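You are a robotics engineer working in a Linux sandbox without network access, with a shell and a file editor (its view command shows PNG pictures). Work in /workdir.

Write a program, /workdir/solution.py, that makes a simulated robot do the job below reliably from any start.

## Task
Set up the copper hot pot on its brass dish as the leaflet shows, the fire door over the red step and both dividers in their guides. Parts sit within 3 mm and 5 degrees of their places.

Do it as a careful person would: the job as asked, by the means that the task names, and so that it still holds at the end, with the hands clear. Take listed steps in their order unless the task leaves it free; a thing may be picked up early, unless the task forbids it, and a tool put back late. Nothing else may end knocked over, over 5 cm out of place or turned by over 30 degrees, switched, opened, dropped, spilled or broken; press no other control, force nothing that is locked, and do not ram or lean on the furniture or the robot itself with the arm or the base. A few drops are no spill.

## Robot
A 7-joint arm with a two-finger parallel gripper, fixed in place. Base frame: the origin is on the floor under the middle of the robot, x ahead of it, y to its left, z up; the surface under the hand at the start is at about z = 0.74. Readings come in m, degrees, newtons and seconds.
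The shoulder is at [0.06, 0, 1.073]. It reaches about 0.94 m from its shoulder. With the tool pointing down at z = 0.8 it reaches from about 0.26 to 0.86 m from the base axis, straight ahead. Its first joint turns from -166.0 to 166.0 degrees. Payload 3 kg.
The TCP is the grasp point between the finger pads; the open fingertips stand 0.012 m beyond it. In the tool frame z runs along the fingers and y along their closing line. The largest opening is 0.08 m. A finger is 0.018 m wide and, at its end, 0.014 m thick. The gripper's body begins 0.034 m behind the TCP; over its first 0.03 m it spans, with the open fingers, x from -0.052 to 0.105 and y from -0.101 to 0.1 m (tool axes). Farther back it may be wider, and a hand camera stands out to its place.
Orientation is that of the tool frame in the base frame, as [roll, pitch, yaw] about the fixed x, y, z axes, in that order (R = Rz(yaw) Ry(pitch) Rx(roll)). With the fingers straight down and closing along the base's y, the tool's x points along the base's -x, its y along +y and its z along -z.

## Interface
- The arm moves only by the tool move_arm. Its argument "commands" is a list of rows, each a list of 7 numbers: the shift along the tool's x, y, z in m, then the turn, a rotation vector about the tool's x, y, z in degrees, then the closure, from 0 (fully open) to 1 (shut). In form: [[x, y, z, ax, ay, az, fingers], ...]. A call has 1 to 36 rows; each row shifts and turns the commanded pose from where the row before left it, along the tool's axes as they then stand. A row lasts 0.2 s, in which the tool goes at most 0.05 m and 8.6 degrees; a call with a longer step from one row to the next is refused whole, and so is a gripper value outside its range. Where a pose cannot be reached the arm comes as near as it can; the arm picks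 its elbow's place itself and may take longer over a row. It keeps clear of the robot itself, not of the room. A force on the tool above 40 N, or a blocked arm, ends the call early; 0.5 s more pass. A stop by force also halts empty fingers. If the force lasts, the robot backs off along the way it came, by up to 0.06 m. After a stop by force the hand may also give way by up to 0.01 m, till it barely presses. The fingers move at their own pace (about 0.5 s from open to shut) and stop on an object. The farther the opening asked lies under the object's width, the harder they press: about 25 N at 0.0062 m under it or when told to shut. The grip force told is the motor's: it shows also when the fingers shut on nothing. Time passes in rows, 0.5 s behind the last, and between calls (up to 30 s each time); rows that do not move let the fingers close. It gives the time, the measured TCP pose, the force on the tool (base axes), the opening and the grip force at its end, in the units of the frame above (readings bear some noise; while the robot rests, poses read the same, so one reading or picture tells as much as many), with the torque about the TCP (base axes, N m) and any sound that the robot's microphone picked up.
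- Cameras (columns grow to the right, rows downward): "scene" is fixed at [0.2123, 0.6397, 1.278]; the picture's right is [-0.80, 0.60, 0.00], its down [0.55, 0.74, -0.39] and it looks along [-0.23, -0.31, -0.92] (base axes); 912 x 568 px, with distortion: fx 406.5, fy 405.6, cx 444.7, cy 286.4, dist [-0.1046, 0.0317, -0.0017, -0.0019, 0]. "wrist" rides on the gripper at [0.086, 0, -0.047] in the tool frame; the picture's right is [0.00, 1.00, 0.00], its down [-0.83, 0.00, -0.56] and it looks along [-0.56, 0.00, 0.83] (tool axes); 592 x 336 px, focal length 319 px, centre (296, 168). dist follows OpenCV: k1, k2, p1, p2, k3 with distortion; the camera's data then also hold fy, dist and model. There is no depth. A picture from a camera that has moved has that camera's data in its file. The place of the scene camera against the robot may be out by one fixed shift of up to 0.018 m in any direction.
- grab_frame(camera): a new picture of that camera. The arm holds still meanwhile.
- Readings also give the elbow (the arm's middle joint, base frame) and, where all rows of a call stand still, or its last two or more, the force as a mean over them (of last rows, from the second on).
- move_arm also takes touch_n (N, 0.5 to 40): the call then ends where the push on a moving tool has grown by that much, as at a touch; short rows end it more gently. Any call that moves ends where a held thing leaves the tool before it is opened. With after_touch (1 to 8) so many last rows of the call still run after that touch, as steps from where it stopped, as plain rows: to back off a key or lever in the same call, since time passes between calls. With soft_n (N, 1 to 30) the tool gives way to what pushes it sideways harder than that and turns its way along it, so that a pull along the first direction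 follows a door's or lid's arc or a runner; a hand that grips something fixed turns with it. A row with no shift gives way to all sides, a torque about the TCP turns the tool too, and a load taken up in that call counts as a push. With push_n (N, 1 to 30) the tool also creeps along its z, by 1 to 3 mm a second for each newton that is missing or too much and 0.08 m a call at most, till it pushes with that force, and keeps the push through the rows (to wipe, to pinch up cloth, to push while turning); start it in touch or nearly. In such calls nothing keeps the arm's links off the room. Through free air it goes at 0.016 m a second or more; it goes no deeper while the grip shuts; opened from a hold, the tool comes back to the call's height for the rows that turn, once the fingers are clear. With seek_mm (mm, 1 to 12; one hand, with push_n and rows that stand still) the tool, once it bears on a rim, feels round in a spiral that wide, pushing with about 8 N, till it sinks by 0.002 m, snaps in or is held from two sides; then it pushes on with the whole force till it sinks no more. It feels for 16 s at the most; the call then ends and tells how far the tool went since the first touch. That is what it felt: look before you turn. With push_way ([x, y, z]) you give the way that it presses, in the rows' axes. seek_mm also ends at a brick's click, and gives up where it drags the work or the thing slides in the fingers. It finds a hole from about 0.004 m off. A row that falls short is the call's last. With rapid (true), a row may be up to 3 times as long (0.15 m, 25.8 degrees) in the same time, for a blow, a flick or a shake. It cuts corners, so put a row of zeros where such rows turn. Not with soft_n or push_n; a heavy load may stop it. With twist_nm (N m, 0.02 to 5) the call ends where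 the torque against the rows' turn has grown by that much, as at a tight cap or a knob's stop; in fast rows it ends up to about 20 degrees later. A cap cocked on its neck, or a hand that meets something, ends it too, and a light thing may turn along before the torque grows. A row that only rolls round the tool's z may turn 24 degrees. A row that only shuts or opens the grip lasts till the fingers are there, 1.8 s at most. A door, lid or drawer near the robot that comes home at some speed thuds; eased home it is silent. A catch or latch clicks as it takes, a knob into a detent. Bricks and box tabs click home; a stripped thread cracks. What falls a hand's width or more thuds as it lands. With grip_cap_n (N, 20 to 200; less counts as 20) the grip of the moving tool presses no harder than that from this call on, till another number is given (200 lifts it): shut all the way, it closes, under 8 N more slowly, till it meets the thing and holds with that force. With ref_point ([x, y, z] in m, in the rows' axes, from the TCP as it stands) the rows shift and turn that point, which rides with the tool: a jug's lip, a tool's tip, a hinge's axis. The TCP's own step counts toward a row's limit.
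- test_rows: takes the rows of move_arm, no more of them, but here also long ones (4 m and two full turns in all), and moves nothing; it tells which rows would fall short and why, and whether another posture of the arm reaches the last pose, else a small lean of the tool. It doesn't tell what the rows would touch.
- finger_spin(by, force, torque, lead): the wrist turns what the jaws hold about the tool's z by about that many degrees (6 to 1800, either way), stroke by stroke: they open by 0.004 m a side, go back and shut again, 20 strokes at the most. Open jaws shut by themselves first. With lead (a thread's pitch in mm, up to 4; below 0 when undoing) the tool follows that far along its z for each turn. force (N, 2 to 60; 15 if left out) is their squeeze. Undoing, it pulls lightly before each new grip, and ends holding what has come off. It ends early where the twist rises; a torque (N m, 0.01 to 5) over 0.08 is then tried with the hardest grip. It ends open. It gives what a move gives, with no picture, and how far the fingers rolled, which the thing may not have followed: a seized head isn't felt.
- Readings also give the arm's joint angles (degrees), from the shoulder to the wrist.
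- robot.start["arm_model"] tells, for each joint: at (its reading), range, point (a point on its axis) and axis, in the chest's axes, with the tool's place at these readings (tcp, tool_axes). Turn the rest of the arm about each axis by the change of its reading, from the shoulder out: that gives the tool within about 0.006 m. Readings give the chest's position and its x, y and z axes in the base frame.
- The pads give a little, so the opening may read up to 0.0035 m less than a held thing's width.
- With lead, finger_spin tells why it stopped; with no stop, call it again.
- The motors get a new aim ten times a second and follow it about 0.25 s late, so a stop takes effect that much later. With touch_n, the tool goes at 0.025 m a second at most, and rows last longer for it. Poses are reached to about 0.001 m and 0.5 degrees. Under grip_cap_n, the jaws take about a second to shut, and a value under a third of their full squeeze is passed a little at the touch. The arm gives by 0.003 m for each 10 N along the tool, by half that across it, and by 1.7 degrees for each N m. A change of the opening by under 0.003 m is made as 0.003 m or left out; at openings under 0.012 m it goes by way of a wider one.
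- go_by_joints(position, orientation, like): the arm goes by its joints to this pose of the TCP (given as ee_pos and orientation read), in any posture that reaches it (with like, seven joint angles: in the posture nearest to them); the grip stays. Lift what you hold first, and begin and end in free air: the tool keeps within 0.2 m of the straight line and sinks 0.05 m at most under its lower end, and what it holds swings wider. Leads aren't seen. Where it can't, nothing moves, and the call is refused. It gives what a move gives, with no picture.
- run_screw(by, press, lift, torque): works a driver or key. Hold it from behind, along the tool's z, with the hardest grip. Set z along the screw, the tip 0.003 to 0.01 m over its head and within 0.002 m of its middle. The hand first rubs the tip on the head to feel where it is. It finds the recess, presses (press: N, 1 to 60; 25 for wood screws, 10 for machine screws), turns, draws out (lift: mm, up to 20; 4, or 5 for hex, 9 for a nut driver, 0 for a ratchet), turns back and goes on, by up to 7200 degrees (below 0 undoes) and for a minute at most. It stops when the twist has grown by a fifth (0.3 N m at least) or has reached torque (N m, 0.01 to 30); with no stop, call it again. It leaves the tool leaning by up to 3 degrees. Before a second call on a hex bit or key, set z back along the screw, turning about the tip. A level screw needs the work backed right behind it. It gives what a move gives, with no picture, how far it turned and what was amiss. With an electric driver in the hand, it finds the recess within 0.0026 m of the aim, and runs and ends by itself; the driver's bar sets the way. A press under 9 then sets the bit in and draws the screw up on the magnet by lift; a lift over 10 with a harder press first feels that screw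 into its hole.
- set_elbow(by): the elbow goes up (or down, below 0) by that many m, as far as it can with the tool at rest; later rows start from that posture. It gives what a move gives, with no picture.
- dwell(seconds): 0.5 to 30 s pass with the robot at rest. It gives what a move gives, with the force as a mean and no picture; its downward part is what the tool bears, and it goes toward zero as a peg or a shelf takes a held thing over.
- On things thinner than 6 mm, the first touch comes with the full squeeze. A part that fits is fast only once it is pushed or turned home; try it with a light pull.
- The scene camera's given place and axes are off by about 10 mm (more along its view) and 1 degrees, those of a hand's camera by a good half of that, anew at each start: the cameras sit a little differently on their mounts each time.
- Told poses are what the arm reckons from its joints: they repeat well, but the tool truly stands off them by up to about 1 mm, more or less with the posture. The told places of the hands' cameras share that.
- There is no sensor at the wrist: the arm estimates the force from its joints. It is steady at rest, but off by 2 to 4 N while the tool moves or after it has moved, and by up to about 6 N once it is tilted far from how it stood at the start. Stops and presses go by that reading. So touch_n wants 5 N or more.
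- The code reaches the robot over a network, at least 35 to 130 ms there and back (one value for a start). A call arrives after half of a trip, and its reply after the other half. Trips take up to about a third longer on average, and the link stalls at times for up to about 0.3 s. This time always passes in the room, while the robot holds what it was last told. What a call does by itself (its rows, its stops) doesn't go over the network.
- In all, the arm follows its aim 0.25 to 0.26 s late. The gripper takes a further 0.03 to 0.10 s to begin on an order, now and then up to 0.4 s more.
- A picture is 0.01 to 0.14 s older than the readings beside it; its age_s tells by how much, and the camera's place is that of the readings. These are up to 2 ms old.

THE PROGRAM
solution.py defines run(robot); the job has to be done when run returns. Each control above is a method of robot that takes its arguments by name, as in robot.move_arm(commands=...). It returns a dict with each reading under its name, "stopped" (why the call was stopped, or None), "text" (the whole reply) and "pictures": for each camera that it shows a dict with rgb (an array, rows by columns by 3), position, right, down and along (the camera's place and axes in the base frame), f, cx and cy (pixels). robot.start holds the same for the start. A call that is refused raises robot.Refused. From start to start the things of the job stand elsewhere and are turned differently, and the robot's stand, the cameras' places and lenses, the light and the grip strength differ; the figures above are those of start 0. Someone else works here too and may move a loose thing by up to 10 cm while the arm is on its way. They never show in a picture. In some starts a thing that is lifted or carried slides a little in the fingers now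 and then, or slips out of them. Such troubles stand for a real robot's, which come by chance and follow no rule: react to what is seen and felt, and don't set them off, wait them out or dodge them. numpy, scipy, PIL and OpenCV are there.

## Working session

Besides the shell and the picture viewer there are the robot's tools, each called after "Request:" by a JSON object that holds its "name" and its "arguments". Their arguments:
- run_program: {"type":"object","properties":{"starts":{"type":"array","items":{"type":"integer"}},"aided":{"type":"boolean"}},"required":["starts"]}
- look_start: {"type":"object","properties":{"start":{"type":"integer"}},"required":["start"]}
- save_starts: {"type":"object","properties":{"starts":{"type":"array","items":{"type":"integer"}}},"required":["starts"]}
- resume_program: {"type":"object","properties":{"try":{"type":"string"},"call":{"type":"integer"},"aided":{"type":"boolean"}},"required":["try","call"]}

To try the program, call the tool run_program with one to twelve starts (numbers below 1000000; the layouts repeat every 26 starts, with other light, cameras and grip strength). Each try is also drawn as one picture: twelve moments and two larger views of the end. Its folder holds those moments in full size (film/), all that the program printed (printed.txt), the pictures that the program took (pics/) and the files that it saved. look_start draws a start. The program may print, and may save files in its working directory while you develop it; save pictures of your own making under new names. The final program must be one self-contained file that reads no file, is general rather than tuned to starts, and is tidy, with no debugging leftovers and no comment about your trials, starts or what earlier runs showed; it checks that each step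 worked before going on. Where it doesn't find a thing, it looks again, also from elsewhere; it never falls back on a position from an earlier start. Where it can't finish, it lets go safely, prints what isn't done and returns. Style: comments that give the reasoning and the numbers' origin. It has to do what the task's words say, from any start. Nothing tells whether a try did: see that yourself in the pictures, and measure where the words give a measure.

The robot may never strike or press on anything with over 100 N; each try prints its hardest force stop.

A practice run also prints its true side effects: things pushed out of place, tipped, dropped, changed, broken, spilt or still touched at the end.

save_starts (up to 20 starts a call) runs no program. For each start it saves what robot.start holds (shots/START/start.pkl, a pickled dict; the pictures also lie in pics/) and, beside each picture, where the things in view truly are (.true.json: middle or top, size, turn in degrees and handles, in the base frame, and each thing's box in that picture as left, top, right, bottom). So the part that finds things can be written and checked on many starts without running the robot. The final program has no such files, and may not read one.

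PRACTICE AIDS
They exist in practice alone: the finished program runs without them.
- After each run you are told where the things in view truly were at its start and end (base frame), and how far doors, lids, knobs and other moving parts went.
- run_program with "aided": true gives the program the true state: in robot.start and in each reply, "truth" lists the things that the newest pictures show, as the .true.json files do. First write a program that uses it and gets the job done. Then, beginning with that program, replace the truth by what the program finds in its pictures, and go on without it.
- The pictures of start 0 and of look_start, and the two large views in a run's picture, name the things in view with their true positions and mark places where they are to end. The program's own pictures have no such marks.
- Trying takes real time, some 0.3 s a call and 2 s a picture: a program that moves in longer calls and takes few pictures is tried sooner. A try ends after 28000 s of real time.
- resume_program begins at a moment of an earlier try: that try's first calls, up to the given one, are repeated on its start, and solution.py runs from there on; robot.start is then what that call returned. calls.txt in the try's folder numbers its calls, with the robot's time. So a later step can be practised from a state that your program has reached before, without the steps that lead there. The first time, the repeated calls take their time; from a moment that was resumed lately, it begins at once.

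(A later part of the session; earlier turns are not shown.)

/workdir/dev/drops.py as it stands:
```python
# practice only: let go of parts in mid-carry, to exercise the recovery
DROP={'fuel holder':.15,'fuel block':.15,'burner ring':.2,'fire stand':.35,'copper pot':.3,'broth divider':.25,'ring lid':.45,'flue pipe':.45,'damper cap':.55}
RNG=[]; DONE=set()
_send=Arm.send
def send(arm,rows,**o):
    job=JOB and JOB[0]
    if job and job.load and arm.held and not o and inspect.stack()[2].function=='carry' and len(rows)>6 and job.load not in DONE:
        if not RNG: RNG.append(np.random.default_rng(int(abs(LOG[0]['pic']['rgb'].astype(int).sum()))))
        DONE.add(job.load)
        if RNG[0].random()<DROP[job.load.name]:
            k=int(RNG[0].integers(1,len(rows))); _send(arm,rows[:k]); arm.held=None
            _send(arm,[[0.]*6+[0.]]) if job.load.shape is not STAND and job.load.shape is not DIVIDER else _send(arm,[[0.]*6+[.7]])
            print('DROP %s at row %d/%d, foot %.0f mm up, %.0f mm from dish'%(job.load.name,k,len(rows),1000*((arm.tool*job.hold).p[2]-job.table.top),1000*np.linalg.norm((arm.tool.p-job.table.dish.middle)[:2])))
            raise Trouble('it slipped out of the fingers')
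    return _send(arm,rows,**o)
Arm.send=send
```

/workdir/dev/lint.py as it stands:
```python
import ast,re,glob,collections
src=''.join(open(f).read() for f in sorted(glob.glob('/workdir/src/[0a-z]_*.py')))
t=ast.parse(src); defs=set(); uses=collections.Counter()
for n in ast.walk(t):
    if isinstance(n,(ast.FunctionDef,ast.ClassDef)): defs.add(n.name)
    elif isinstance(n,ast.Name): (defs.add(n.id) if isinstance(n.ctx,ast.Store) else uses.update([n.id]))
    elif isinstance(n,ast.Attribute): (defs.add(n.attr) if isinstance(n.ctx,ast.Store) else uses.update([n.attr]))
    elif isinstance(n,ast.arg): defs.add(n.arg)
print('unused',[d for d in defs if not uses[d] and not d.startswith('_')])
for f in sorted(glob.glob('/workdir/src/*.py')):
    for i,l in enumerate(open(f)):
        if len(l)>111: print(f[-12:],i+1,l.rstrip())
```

```bash
cd /workdir && ls && cat dev/build.sh && wc -l src/* && dev/build.sh final && wc -l solution.py && python3 dev/lint.py; python3 -c "import ast;ast.parse(open('solution.py').read())"
```

```text
__pycache__
dev
pics
runs
shots
solution.py
src
start0
#!/bin/bash
cd /workdir; cat src/[0a-z]_*.py > solution.py
if [ "$1" = drops ]; then sed '/^#DROPS/r dev/drops.py' dev/tail.py >> solution.py
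elif [ "$1" != final ]; then cat dev/tail.py >> solution.py; fi
python3 -m py_compile solution.py && wc -l solution.py
    9 src/0_doc.py
   95 src/a_geometry.py
  246 src/b_shapes.py
  339 src/c_vision.py
  225 src/d_arm.py
  161 src/e_leaflet.py
  310 src/f_table.py
  209 src/g_finder.py
  356 src/h_job.py
 1950 total
1950 solution.py
1950 solution.py
unused []
```

```bash
cd /workdir && cat src/0_doc.py src/d_arm.py
```

```text
"""Set up the copper hot pot on its brass dish, in the order of the leaflet.

Each part is known by its shape. The hand camera, calibrated on the dish, finds it by laying
that shape's edges over pictures from two sides. The hand then takes it with a grip that has
room at both ends of the way, lowers it by touch into its seat and lets go. Two more pictures
tell whether it sits right; if it does not, or has been moved or dropped, it is found and taken
again. Lengths are in m and angles in degrees, unless a comment says otherwise.
"""

# ---------------------------------------------------------------- the arm

SHOULDER = np.array([0.06, 0.0, 1.073])
STRETCH = 0.713        # upper arm and forearm reach 0.719 m; the rest keeps the elbow bent
FOLD = 0.27            # so near to the shoulder the wrist comes with the elbow 15 degrees off its stop
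BEARINGS = (-100, 190)  # the last joint allows -119 to 209 degrees; the elbow takes a share
WIDE = 0.08            # the largest opening
BALL = 0.065 * unit(lattice([-1, 0, 1], [-1, 0, 1], [-1, 0]))   # the underside of a thick joint


class Trouble(Exception):
    """A step went wrong in a way that a fresh look and another try may mend."""


class Bumped(Trouble):
    """The arm has run into something."""


def pointing_down(heading, lean=0):
    """The tool's axes with the camera facing the heading and the fingers straight down,
    or leaning from there about their closing line."""
    return np.column_stack([-level(heading), level(heading + 90), -UP]) @ turn([0, 1, 0], lean)


def finger_depth(lean):
    """How far under the TCP leaning fingers reach: their tips stand 12 mm beyond it, and
    their corners 9 mm beside it."""
    return np.abs(level(lean)) @ [0.012, 0.009, 0]


def azimuth(p):
    return heading_of(p - SHOULDER)


def split(tool):
    """A tool's turn as its lean off the vertical (a rotation vector) and its bearing.

    The bearing is the camera's heading less the arm's, which is what the last joint sets.
    """
    lean = swing(-UP, tool.axis)
    heading = heading_of(-lean.T @ tool.R[:, 0])
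    middle = np.mean(BEARINGS)
    return Rotation.from_matrix(lean).as_rotvec(), middle + wrap(heading - azimuth(tool.p) - middle)


def posture(tool):
    """With the elbow up: the wrist's centre, the forearm's direction and the side it comes from.

    By arm_model the wrist is 0.207 m behind the TCP and 0.088 m off its axis, upper arm and
    forearm span 0.327 and 0.393 m, and the forearm's axis is 12 degrees steeper than its span.
    """
    back = tool.p - 0.207 * tool.axis
    forearm = back - SHOULDER
    for _ in range(3):
        side = unit(tool.axis * (forearm @ tool.axis) - forearm)
        wrist = back + 0.088 * side
        out = np.linalg.norm(wrist - SHOULDER)
        dip = np.degrees(np.arccos(min((0.393 ** 2 + out ** 2 - 0.327 ** 2) / (2 * 0.393 * out), 1))) + 12
        forearm = turn(level(azimuth(wrist) + 90), dip) @ unit(wrist - SHOULDER)
    return wrist, forearm, side


def overreach(tool):
    return np.linalg.norm(posture(tool)[0] - SHOULDER) - STRETCH


def reachable(tool):
    """Whether the arm gets there with the elbow up and the wrist bent its usual way."""
    wrist, forearm, side = posture(tool)
    twist = -heading_of(side @ tool.R)
    return (FOLD < np.linalg.norm(wrist - SHOULDER) < STRETCH and angle_between(forearm, tool.axis) > 12
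            and side @ level(azimuth(wrist)) < -0.2 and BEARINGS[0] <= split(tool)[1] <= BEARINGS[1]
            and abs(wrap(twist + np.mean(BEARINGS))) < 155)


def drawn_in(tool):
    """The same pose, moved toward the shoulder if the arm would be overstretched."""
    excess = max(overreach(tool) - 0.003, 0)
    return tool.shifted(-excess * level(azimuth(tool.p)))


def awkwardness(tool):
    """What a pose costs: leaning, and a last joint far from the middle of its range."""
    lean, bearing = split(tool)
    return np.degrees(np.linalg.norm(lean)) / 8 + (abs(bearing - 20) / 90) ** 2


def viewpoint(target, bearing, distance, pitch):
    """The tool's pose for looking at a point, tipped toward the robot where that is far.

    With the fingers straight down the camera looks down at a pitch of 56 degrees.
    """
    R = pointing_down(azimuth(target) + bearing, pitch - 56)
    tool = Pose(target - R @ CAMERA([0, 0, distance]), R)
    for _ in range(20):
        if overreach(tool) > -0.01:
            tool = tool.turned(turn(level(azimuth(target) + 90), -2), target)
    return tool


def between(a, b, stride):
    """Poses on the way from a to b, turning the way round that the last joint allows."""
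    (lean_a, bearing_a), (lean_b, bearing_b) = split(a), split(b)
    start, end = azimuth(a.p) + bearing_a, azimuth(b.p) + bearing_b
    degrees = abs(end - start) + np.degrees(np.linalg.norm(lean_b - lean_a))
    # A row may turn 8.6 degrees; slow rows turn less.
    n = int(max(np.linalg.norm(b.p - a.p) / stride, degrees / min(7.5, 300 * stride))) + 1
    return [Pose(a.p + s * (b.p - a.p),
                 Rotation.from_rotvec(lean_a + s * (lean_b - lean_a)).as_matrix()
                 @ pointing_down(start + s * (end - start))) for s in np.arange(1, n + 1) / n]


@functools.lru_cache
def hand_points(opening):
    """Points on the outside of fingers, gripper and wrist in the tool frame."""
    gap = opening / 2 / MM
    finger = [lattice([-9, 0, 9], [gap, gap + thick / 2, gap + thick], [z])
              for z, thick in ((6, 14), (0, 15), (-8, 17), (-16, 20), (-25, 24))]
    # On the fingertip they lie closer together than any rim is thick.
    finger = np.concatenate(finger + [lattice([-9, 0, 9], np.linspace(gap, gap + 14, 7), [12])])
    across = np.linspace(-101, 101, 21)
    return MM * np.concatenate([
        finger, finger * [1, -1, 1],
        lattice([-18, 0, 18], across, [-34]), lattice([-24, 24], across, [-48, -70, -95]),
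        lattice([-30, -41, -52], [-18, 0, 18], [-45, -78]),                  # the box on its back
        [[x, y, z] for x, z in ((40, -70), (55, -70), (70, -63), (85, -54), (101, -45), (115, -70))
         for y in (-20, 0, 20)],                                             # the hand camera
        [polar(r, a, z) for r, z in ((55, -110), (55, -150), (60, -200)) for a in range(0, 360, 30)]])


def arm_points(tool, opening):
    """The same in the base frame, with balls for the wrist and for the forearm, which passes on its left.

    The arm picks its elbow's place itself, so they may be swung some 30 degrees round the tool.
    """
    wrist, forearm, side = posture(tool)
    left = np.cross(tool.axis, side)
    centres = np.array([wrist, wrist + 0.075 * left, wrist + 0.06 * left - 0.1 * forearm]) - tool.p
    centres = tool.p + np.concatenate([centres @ turn(tool.axis, a).T for a in (-20, 35)])
    return np.concatenate([tool(hand_points(opening)), (centres[:, None] + BALL).reshape(-1, 3)])


class Arm:
    """Moves the tool through poses of the base frame and watches over what it holds."""

    def __init__(self, robot):
        self.robot, self.reading = robot, robot.start
        self.opening = WIDE   # the one asked
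        self.held = None      # the width of what is held

    @property
    def tool(self):
        return Pose(self.reading['ee_pos'],
                    Rotation.from_euler('xyz', self.reading['orientation'], degrees=True).as_matrix())

    @property
    def width(self):
        return self.reading['grip_width']

    def rows(self, goals, stride):
        rows, at = [], self.tool
        for goal in goals:
            for pose in between(at, goal, stride):
                change = at.inverse() * pose
                spin = Rotation.from_matrix(change.R).as_rotvec(degrees=True)
                rows.append([*change.p.tolist(), *spin.tolist(), 1 - self.opening / WIDE])
                at = pose
        return rows

    def send(self, rows, **options):
        """Run rows and tell whether they were stopped."""
        for i in range(0, len(rows), 36):
            self.reading = self.robot.move_arm(commands=rows[i:i + 36], **options)
            # Empty fingers shut: the width falls by at least half.
            if self.held and self.width < self.held / 2:
                self.held = None
                raise Trouble('it slipped out of the fingers')
            if self.reading['stopped']:
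                return True
        return False

    def move(self, *goals, stride=0.04):
        """Go through free air. A still row at the end lets the arm settle."""
        rows = self.rows(goals, stride)
        if self.send(rows + [[0.0] * 6 + rows[-1][6:]]):
            raise Bumped('a move was stopped: ' + self.reading['stopped'])
        if np.linalg.norm(self.tool.p - goals[-1].p) > 0.01:
            raise Trouble('the arm fell short of its goal')

    def feel(self, goal, stride, newtons):
        """Go slowly till something is touched, and tell how far short of the goal that is.

        The force reading wanders by 4 N, so 6 N is the lightest touch. Never feel on from a
        touch: parts that jam can turn a small push into a hard one.
        """
        self.send(self.rows([goal], stride), touch_n=newtons)
        return np.linalg.norm(self.tool.p - goal.p)

    def set_fingers(self, opening):
        self.opening, self.held = opening, None
        self.send([[0.0] * 6 + [1 - opening / WIDE]])

    def back_off(self):
        """Draw the fingers 0.04 m back."""
        self.move(drawn_in(self.tool.shifted(-0.04 * self.tool.axis)), stride=0.008)

    def rise(self):
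        """Go straight up, to 0.08 m over the finished hot pot."""
        self.send(self.rows([drawn_in(Pose([*self.tool.p[:2], 1.08], self.tool.R))], 0.02))

    @property
    def tangled(self):
        """Whether the elbow or the wrist has swung round, so that joints will run into their stops."""
        joints = self.reading['joint angles']
        return abs(joints[2]) > 75 or abs(joints[4]) > 100

    def untangle(self):
        """Bring the arm back to its usual posture, high over the table."""
        heading = azimuth(self.tool.p)
        self.rise()
        self.reading = self.robot.go_by_joints(
            position=(SHOULDER + 0.5 * level(heading)).tolist(), orientation=[180, 0, wrap(heading + 180)],
            like=[heading, -5, 0, 125, 0, 60, 0])
```

```bash
cd /workdir && cat src/h_job.py; cat dev/tail.py
```

```text
# ---------------------------------------------------------------- the job

class Job:
    """Looks, plans and moves by turns, till each part is seen to sit in its place."""

    def __init__(self, robot):
        self.robot, self.arm, self.optics, self.table = robot, Arm(robot), Optics(), Table()
        self.finder, self.planner = Finder(self.table), Planner(self.table)
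        self.load = None      # the part in the hand
        self.grip = None      # how it is held

    @property
    def hold(self):
        """The load's pose in the tool frame."""
        return self.grip.tool.inverse()

    def outline(self, tool):
        """Points on the outside of the hand and its load, with the tool at this pose."""
        points = arm_points(tool, self.arm.held or WIDE)
        return np.concatenate([points, (tool * self.hold)(self.load.shape.hull)]) if self.load else points

    def travel(self, goal):
        """Take the empty hand to a pose, over the things in between."""
        if self.arm.tangled:
            self.arm.untangle()
        self.arm.move(*self.table.route(self.arm.tool, goal, self.outline)[0], stride=0.045)

    def carry(self, goal):
        """Lift the load clear and take it to a pose, by the route on which a fall would do least harm."""
        lifted = drawn_in(self.arm.tool.shifted(0.03 * UP))
        bends = [(0, 1), *itertools.product((-0.04, 0.04, -0.08, 0.08), (0.5, 1, 2))]
        way, _ = min((self.table.route(lifted, goal, self.outline, self.load, *bend) for bend in bends),
                     key=lambda route: route[1])
        self.arm.move(lifted, stride=0.008)
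        self.arm.move(*way, stride=0.03)

    # ------------------------------------------------------------ looking

    def picture(self):
        return View(self.robot.grab_frame(camera='wrist')['pictures']['wrist'], self.arm.width, self.optics)

    def look(self, target, side, distance, pitch=56):
        """A picture of a point from a side, which counts from the board's far side.

        Where the hand has no room there, it goes round and back as little as it needs.
        """
        bearing = wrap(self.table.board.yaw + 90 - azimuth(target)) + side
        changes = itertools.product(np.arange(0, 0.2, 0.02), np.arange(-105, 106, 15))
        for back, aside in sorted(changes, key=lambda c: c[0] / 0.02 + abs(c[1]) / 10):
            tool = viewpoint(target, np.clip(bearing + aside, BEARINGS[0] + 15, BEARINGS[1] - 15),
                             distance + back, pitch)
            if reachable(tool) and self.table.hand_room(tool, WIDE) > 0.025:
                self.arm.opening = WIDE
                self.travel(tool)
                return self.picture()
        raise Trouble('there is no room to look at it')

    def find_dish(self):
        """Sweep round from high up till the dish shows, and guess the board from it."""
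        arm, table = self.arm, self.table
        start = azimuth(np.array(self.robot.start['ee_pos']))
        # The hand starts over the table. From there it goes to the robot's front first, and
        # never far behind the robot, where the room is unknown.
        for heading in [start, *np.clip(start + np.array([-35, 35, -70, 70]) * np.sign(start), -110, 110)]:
            arm.move(Pose([*arm.tool.p[:2], 1.08], arm.tool.R),
                     Pose([*(SHOULDER + 0.46 * level(heading))[:2], 1.08], pointing_down(heading)))
            view = self.picture()
            self.optics.wood = view.wood_tint()[1]
            # The table is at about 0.74 m, the board 12 mm thick.
            places = cloud(0.42, 0.006) + [*(SHOULDER + 0.62 * level(heading))[:2], 0.752]
            for i in peaks(places, view.scan(DISH, np.eye(3), places + DISH.middle), 0.05, 3):
                match = search(DISH, [view], [Pose(places[i])], cloud(0.009, 0.003, 0.018), 0.003, LEVEL)
                if match.believable and match.edges > 0.45 and match.seen > 0.7:
                    table.dish.pose = upright(match.pose.p, best_yaw(DISH, match.pose, [view]).yaw)
                    table.board = table.dish.pose * DISH_ON_BOARD.inverse()
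                    return
        raise Trouble('it is nowhere to be seen')

    def calibrate(self):
        """Find the camera's slip on its mount from how the dish looks from all sides."""
        dish = self.table.dish
        views = [self.look(dish.middle, side, distance, pitch) for side, distance, pitch
                 in ((-75, 0.25, 56), (0, 0.28, 42), (10, 0.2, 56), (90, 0.24, 72), (170, 0.25, 56))]
        self.optics.wood = max(view.wood_tint() for view in views)[1]
        firsts = [search(DISH, [view], [dish.pose], cloud(0.03, 0.003, 0.018), 0.003, LEVEL).pose
                  for view in views]
        firsts = [best_yaw(DISH, pose, [view]) for pose, view in zip(firsts, views)]
        pose = refine(DISH, upright(firsts[0].p, firsts[0].yaw), views, (0.03, 0.03, 0.03, 1e-3, 1e-3, 20),
                      reaches=(2, 4, 3, 2, 1.5, 1.5, 1.5), firsts=firsts)
        if min(Match(DISH, pose, [view]).edges for view in views) < 0.45:
            self.optics.slip = Pose()
            raise Trouble('its pictures do not agree')
        dish.pose, dish.placed = pose, True
        self.table.board = pose * DISH_ON_BOARD.inverse()

    def overview(self, side):
        """Three pictures that together show the whole board and the table round it."""
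        board = self.table.board
        end = np.copysign(0.26, board.local(self.arm.tool.p)[0])   # the nearer end comes first
        return [self.look(board([x, -0.065, 0.03]), side, 0.38, 62) for x in (end, 0, -end)]

    def survey(self, views):
        """Find the parts, the big ones first."""
        for part in sorted(self.table.parts, key=lambda p: -p.shape.radius):
            part.pose = part.pose or self.finder.spot(part, views)[0]

    def get_bearings(self):
        """Find the dish, the camera's slip, the board's outline and all the parts."""
        table = self.table
        self.find_dish()
        self.calibrate()
        views = self.overview(0)
        starts = [table.board * upright((0, 0, 0), a) for a in (0, -2, 2, -5, 5)]
        table.board = search(BOARD, views, starts, cloud(0.11, 0.004), 0.004, FLAT).pose
        table.racks = [table.board * rack for rack in RACKS]
        self.finder.notice(views)
        self.survey(views)
        return True

    def seek(self, part):
        """Search for a missing part: round its last place first, then on the whole table."""
        finder, pose, worth = self.finder, None, 0
        # Each new search looks from other sides.
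        aside = (0, 70, -45, 130)[part.searches % 4]
        part.searches += 1
        if part.last is not None:
            views = [self.look(part.last, aside + side, 0.33, 62) for side in (25, -25)]
            finder.notice(views)
            pose, worth = finder.spot(part, views, part.last)
        for side in (0, 50, -50):
            if worth > SURE or (pose and side):
                break
            views = self.overview(side)
            finder.notice(views)
            pose, worth = max((pose, worth), finder.spot(part, views), key=lambda find: find[1])
        part.pose = pose

    def locate(self, part):
        """Measure a part closely from two sides, and give the pictures."""
        for sides in ((55, -55), (100, -10), (140, 30)):
            if not part.pose:
                self.seek(part)
            if not part.pose:
                raise Trouble('it is nowhere to be seen')
            views = [self.look(part.middle, side, 0.15 + part.shape.radius) for side in sides]
            match = self.finder.measure(part, views)
            # Each picture must show it there, or it was moved between them.
            if match.believable and min(Match(part.shape, match.pose, [v]).edges for v in views) > 0.3:
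                part.pose, part.last, part.searches = match.pose, None, 0
                if part.shape is DIVIDER:
                    self.finder.settle(part)
                return views
            part.misses.append(part.middle)
            part.lose()
        raise Trouble('its pictures do not agree')

    def check_others(self, part, views):
        """Stop the step if these pictures show that another part has been moved."""
        known = [p for p in self.table.parts if p.pose]
        self.finder.notice(views, but=part)
        if not all(p.pose for p in known):
            raise Trouble('things round it have changed')

    # ------------------------------------------------------------ handling

    def approach(self, part, grip, views):
        """Bring the fingers to 45 mm from the grip and take a last look."""
        shape, tool = part.shape, part.pose * grip.tool
        self.arm.opening = grip.opening
        for _ in range(2):
            self.travel(drawn_in(tool.shifted(-0.045 * tool.axis)))
            if not self.arm.tangled:
                break
        view = self.picture()
        self.check_others(part, [view])
        self.finder.aim(views + [view], part)
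        again = Match(shape, refine(shape, part.pose, [view], (0.003, 0.003, 0.001, 1, 1, 1)), [view])
        faint = again.edges < (0.5 if again.colour < 0.35 else 0.3)
        # With under 30 edge points in sight it is hidden, and the picture tells nothing.
        if again.count >= 30 and (faint or np.linalg.norm(again.pose.p - part.pose.p) > 0.003):
            part.lose()
            raise Trouble('it is no longer where it was')
        part.pose = refine(shape, part.pose, views + [view], reaches=(2, 1.5, 1.5))
        if shape is DIVIDER:
            self.finder.settle(part)

    def take(self, part, grip):
        """Close the fingers on the part with this grip."""
        arm, tool = self.arm, part.pose * grip.tool
        arm.move(tool.shifted(-0.03 * tool.axis), stride=0.01)
        if arm.feel(tool, 0.003, 8) > 0.003:
            raise Trouble('the fingers met something on their way down')
        if part.shape is DIVIDER and abs(part.pose.R[2, 0]) > 0.9999:
            # It lies flat and is only 3 mm thick: the fingertips go on till they feel what it lies on.
            if not arm.reading['stopped']:
                arm.feel(tool.shifted(-0.004 * UP), MM / 2, 6)
            part.pose = part.pose.shifted(UP * (arm.tool.p[2] - tool.p[2] + MM / 2))
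        arm.set_fingers(0)
        # The pads give by up to 3.5 mm, and more on a narrow edge.
        if not max(grip.width - 0.006, grip.width / 2) < arm.width < grip.width + 0.004:
            arm.set_fingers(grip.opening)
            raise Trouble('the fingers did not close on it')
        # Closing centres the part between the pads; along them it stays as it stood.
        hold = grip.tool.inverse()
        hold = hold.shifted((arm.tool.local(part.pose.p) - hold.p) * [1, 0, 1])
        arm.held, self.load, self.grip, part.pose = arm.width, part, Grip(hold.inverse(), grip.width), None

    def lower(self, move):
        """Lower the load by touch to the move's goal.

        Where it meets a rim on its way, it is tried again 1.5 mm to each side. If it is past
        the rim and gets no deeper from any side, it has slid down in the fingers and is home.
        """
        arm, tool = self.arm, move.goal * self.grip.tool
        asides = [np.zeros(3)] + [1.5 * MM * level(move.goal.yaw + a) for a in (0, 180, 90, 270)]
        over, stops = move.entry + 0.004, []
        for aside in asides:
            if arm.feel(tool.shifted(aside + max(over, 0.006) * UP), 0.004, 12) < 0.002:
                arm.feel(tool.shifted(aside + (move.short or -0.003) * UP), MM, 6)
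            stops.append(arm.tool.p[2] - tool.p[2])
            slid = len(stops) == len(asides) and stops[-1] < min(move.entry - 0.003, min(stops) + 0.002)
            if stops[-1] < move.short + 0.003 or slid or not move.entry:
                return
            over = max(move.entry, stops[-1]) + 0.004
            arm.move(tool.shifted(aside + over * UP), stride=0.008)
        raise Trouble('it does not go in')

    def deliver(self, move):
        """Carry the load to the move's goal, let go and back away."""
        goal = move.goal
        self.carry(hovering(goal, move.entry) * self.grip.tool)
        self.lower(move)
        self.arm.set_fingers(self.grip.opening)
        # What is let go on the edge of its foot falls back on it.
        self.load.pose = upright([*goal.p[:2], self.table.top], goal.yaw) if 5 < goal.tilt < 50 else goal
        self.load.seatings += bool(move.entry)
        self.load = None
        self.arm.back_off()

    # ------------------------------------------------------------ the steps

    def check_stack(self):
        """After a knock: follow the dish, should it have slid, and doubt the parts in sight on it."""
        dish, stack = self.table.dish, self.table.stack
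        hidden = [other for part in self.table.parts if part.placed or part.knocked for other in part.hides]
        if dish not in hidden:
            match = self.finder.measure(dish, [self.look(dish.middle, side, 0.235) for side in (55, -55)])
            # Less than 1.5 mm and 2 degrees is within what two pictures can tell.
            if match.believable and (np.linalg.norm((match.pose.p - dish.pose.p)[:2]) > 1.5 * MM
                                     or abs(wrap(match.pose.yaw - dish.pose.yaw)) > 2):
                slide = upright([*match.pose.p[:2], dish.pose.p[2]], match.pose.yaw) * dish.pose.inverse()
                for part in [dish] + stack:
                    part.pose = slide * part.pose
        for part in stack:
            part.placed, part.knocked = part in hidden, part not in hidden

    def make(self, move, views):
        """Carry out a move, if there is one, and tell whether there was."""
        if move:
            move.part.pose = move.start
            move.part.reaches.append(move.start * move.grip.tool)
            self.approach(move.part, move.grip, views)
            self.take(move.part, move.grip)
            self.deliver(move)
        return bool(move)

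    def make_room(self, part):
        """Take away the loose part that keeps the hand from this one."""
        for other in self.planner.hindrances(part):
            views = self.locate(other)
            if self.make(self.planner.move_away(other, part), views):
                return
        raise Trouble('there is no way to take hold of it')

    def fit_in(self, part):
        """See whether the part sits in its place. If it does not, bring it there or nearer to that."""
        table, planner = self.table, self.planner
        for other in table.parts:
            if not other.pose and other is not part and other.searches < 2:
                self.seek(other)
        views = self.locate(part)
        self.check_others(part, views)
        twin = next((p for p in table.twins(part) if not p.placed), None)
        if part.seated():
            part.placed, part.knocked = True, False
        elif part.knocked:
            # A broad part that lies on the stack hides it, and so is first put aside.
            hides = part.shape.radius > 0.027 and table.over_dish(part.middle, 0)
            if not (hides and self.make(planner.own_move(part, direct=False), views)):
                part.knocked = False
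                self.check_stack()
        elif twin and twin.pose.tilt < 20 < part.pose.tilt:
            # A divider that stands goes first, which frees its rack for the fallen one.
            part.pose, twin.pose = twin.pose, part.pose
        elif not self.make(planner.own_move(part), views):
            self.make_room(part)

    def recover(self):
        """After trouble: get the hand empty and up out of the way."""
        arm, table = self.arm, self.table
        if self.load and table.over_dish(arm.tool.p, self.load.shape.radius + 0.02):
            self.load.knocked = True
        mishaps = Trouble, self.robot.Refused
        if arm.held:
            move = self.planner.standing(self.load, self.grip, table.free_spots(self.load, arm.tool.p))
            with contextlib.suppress(*mishaps):
                if move:
                    self.deliver(move)
        if arm.held:
            # With no better place for it, lower it where it is till it rests on something.
            with contextlib.suppress(*mishaps):
                arm.feel(Pose([*arm.tool.p[:2], table.top], arm.tool.R), 0.003, 8)
                arm.set_fingers(self.grip.opening)
        if self.load:
            self.load.last = np.array([*(arm.tool * self.hold)(self.load.shape.middle)[:2], table.top])
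            self.load = None
        with contextlib.suppress(*mishaps):
            arm.back_off()

    def attempt(self, name, step, *arguments):
        """Take a step and tell whether it is done; where it goes wrong, say why and recover."""
        try:
            return step(*arguments)
        except (Trouble, self.robot.Refused) as trouble:
            print(f'{name}: {trouble}')
            if isinstance(trouble, Bumped) and self.table.stack:
                self.next_part().knocked = True
            self.recover()
            return False

    def next_part(self):
        """The first part that is not in place; but after a knock the stack is gone through from the top."""
        knocked = [p for p in self.table.parts if p.knocked]
        return next(iter(knocked[::-1] + [p for p in self.table.parts if not p.placed]), None)

    def work(self):
        """Work through the leaflet till all is in place, or a part has had all its tries."""
        if not any(self.attempt(DISH.name, self.get_bearings) for _ in range(3)):
            return
        tries = collections.Counter()
        for part in iter(self.next_part, None):
            # A part takes two tries as a rule, one to move it and one to check it, and up to five more
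            # for each fall. Four searches have looked for it from all sides.
            tries[part] += 1
            if tries[part] > 20 or part.searches > 4:
                return
            self.attempt(part.name, self.fit_in, part)


def run(robot):
    job = Job(robot)
    job.work()
    with contextlib.suppress(robot.Refused):
        job.arm.rise()
    left = [part.name for part in job.table.parts if not part.placed]
    print('Not done. Not in place: ' + ', '.join(left) if left else 'The hot pot is set up.')


# ======== practice harness (not part of the final program) ========
import pickle, time, traceback, inspect, sys, io
np.set_printoptions(precision=1, suppress=True, linewidth=200)
LOG=[]; TRUTH={}; EVENTS=[]; JOB=[]
class Proxy:
    def __init__(s,r): s.r=r; s.start=r.start; s.Refused=r.Refused; s.t=0; s.n=0
    def __getattr__(s,k):
        f=getattr(s.r,k)
        def g(**a):
            o=f(**a); s.n+=1
            s.t=o.get('time',s.t)
            if k=='move_arm':
                EVENTS.append((s.n,s.t,o['ee_pos'],o['grip_width'],o['stopped'],o['contact_force'],o['joint angles'],len(a['commands']),inspect.stack()[3].function,o['text'][-200:]))
                if o['stopped'] and 'as much as was asked' not in o['stopped']: print('   [call %d t=%.0f] STOP %s at %s'%(s.n,s.t,o['stopped'][:70],o['ee_pos']))
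            if k=='grab_frame':
                s.last=o
            return o
        return g
def _truth(name,near):
    c=[t for t in LOG[-1]['truth'] if t['name']==name]
    return min(c,key=lambda t:np.linalg.norm(np.array(t['centre'])-near)) if c else None
def cmp(tag,shape,pose,m=None):
    if pose is None: print('  ',tag,shape.name,'NONE'); return
    mid=pose(shape.middle); t=_truth(shape.name,mid)
    o='   %-8s %-13s'%(tag,shape.name)
    o+=' err %s tilt %.1f/%d'%((mid-t['centre'])*1000,pose.tilt,t['tilt']) if t else ' at %s tilt %.1f'%(mid*1000,pose.tilt)
    if shape.period: o+=' yaw %.1f/%s'%(pose.yaw,t and t['yaw'])
    if m: o+=' e%.2f c%.2f s%.2f'%(m.edges,m.colour,m.seen)
    print(o)
def hook(name,cls=Job):
    def deco(fn):
        old=getattr(cls,name)
        setattr(cls,name,lambda self,*a,**k: fn(self,lambda: old(self,*a,**k),*a,**k))
    return deco
@hook('picture')
def _(job,call):
    v=call(); o=job.robot.last; T=job.table; JOB[:]=[job]
    st=[f.function for f in inspect.stack() if f.function in Job.__dict__ and f.function not in('picture','look','work')]
    LOG.append(dict(name=st[0] if st else '',part=getattr(job,'now',''),pic=o['pictures']['wrist'],w=job.arm.width,truth=o.get('truth',[]),slip=(job.optics.slip.p,job.optics.slip.R),wood=job.optics.wood,call=job.robot.n,
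        parts=[(p.name,p.pose and (p.pose.p,p.pose.R),p.placed) for p in T.parts],load=job.load and (job.load.name,job.hold.p,job.hold.R),board=T.board and (T.board.p,T.board.R)))
    return v
@hook('calibrate')
def _(job,call):
    call(); cmp('calib',DISH,job.table.dish.pose); print('   slip',job.optics.slip.p*1000,Rotation.from_matrix(job.optics.slip.R).as_rotvec(degrees=True),'wood',np.round(job.optics.wood,2).tolist())
@hook('survey')
def _(job,call,views):
    call(); T=job.table; miss=[p.name for p in T.parts if not p.pose]
    print('   survey pic %d board'%len(LOG),T.board.p*1000,round(T.board.yaw,1))
    if miss: print('survey misses',miss)
    for p in T.parts:
        if p.pose and not p.placed: cmp('survey',p.shape,p.pose)
@hook('fit_in')
def _(job,call,part):
    job.now=part.name; print('== %s  call %d pic %d t=%.0f'%(part.name,job.robot.n,len(LOG),job.robot.t)); return call()
@hook('locate')
def _(job,call,part):
    v=call(); cmp('locate',part.shape,part.pose,(job.finder.aim(v,part),Match(part.shape,part.pose,v))[1])
    if part.base:
        off=part.place().local(part.middle)-part.shape.middle
        if np.linalg.norm(off)<.02: print('   off place' if part.seated() else 'NOT SEATED '+part.name,off*1000,'tilt %.1f'%part.pose.tilt,'rel dish',job.table.dish.pose.local(part.pose.p)*1000)
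    return v
@hook('seek')
def _(job,call,part):
    print('seek %s, call %d pic %d'%(part.name,job.robot.n,len(LOG))); call(); cmp('seek',part.shape,part.pose)
@hook('feel',Arm)
def _(arm,call,goal,*a):
    s=call(); who=inspect.stack()[2].function
    if a[1]<10 or s>.002: print('   feel %s: short %.1f lean %.0f bearing %.0f'%(who,s*1000,angle_between(arm.tool.axis,-UP),split(arm.tool)[1]),arm.reading['contact_force']); return s
@hook('make_room')
def _(job,call,part):
    print('make_room %s, call %d pic %d'%(part.name,job.robot.n,len(LOG))); call()
@hook('check_stack')
def _(job,call):
    b=job.table.dish.pose; call(); print('check_stack: dish moved',(job.table.dish.pose.p-b.p)*1000,'%.1f'%wrap(job.table.dish.pose.yaw-b.yaw))
@hook('make')
def _(job,call,m,views):
    if m:
        t=m.start*m.grip.tool; seat=m.part.base.pose and np.linalg.norm(m.goal.p-m.part.place().p)<.001
        print('%smove %s from tilt %.0f to %s tilt %.0f: width %.0f part lean %.0f world lean %.0f/%.0f room %.1f short %.0f, call %d'%('   ' if seat and m.start.tilt<30 else '',m.part.name,m.start.tilt,'seat' if seat else 'board',m.goal.tilt,m.grip.width*1000,m.grip.lean,angle_between(t.axis,-UP),angle_between((m.goal*m.grip.tool).axis,-UP),1000*job.table.hand_room(t,m.grip.opening,m.part),m.short*1000,job.robot.n))
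    return call()
@hook('take')
def _(job,call,part,grip):
    try: call()
    finally: print('   width %.1f'%(job.arm.width*1000))
@hook('recover')
def _(job,call):
    if job.load: print('   recover: tool',job.arm.tool.p*1000,'foot %.0f up, %.0f from dish, call %d t=%.0f'%(1000*((job.arm.tool*job.hold).p[2]-job.table.top),1000*np.linalg.norm((job.arm.tool.p-job.table.dish.middle)[:2]),job.robot.n,job.robot.t))
    call()
#DROPS
class Tee:
    def __init__(s): s.old=sys.stdout; s.buf=io.StringIO()
    def write(s,x): s.buf.write(x)
    def flush(s): pass
_run=run
def run(robot):
    t=time.process_time(); p=Proxy(robot); sys.stdout=Tee()
    try: _run(p)
    except Exception: print(traceback.format_exc())
    pickle.dump(LOG,open('log.pkl','wb')); pickle.dump(EVENTS,open('events.pkl','wb'))
    txt=sys.stdout.buf.getvalue(); sys.stdout=sys.stdout.old; open('full.txt','w').write(txt)
    print('\n'.join([l[:150] for l in txt.split('\n') if l and (not l.startswith(('  ','==','survey')) or 'STOP' in l or 'File' in l)][:30]))
    print('cpu %.0f s, %d pictures'%(time.process_time()-t,len(LOG)))
```

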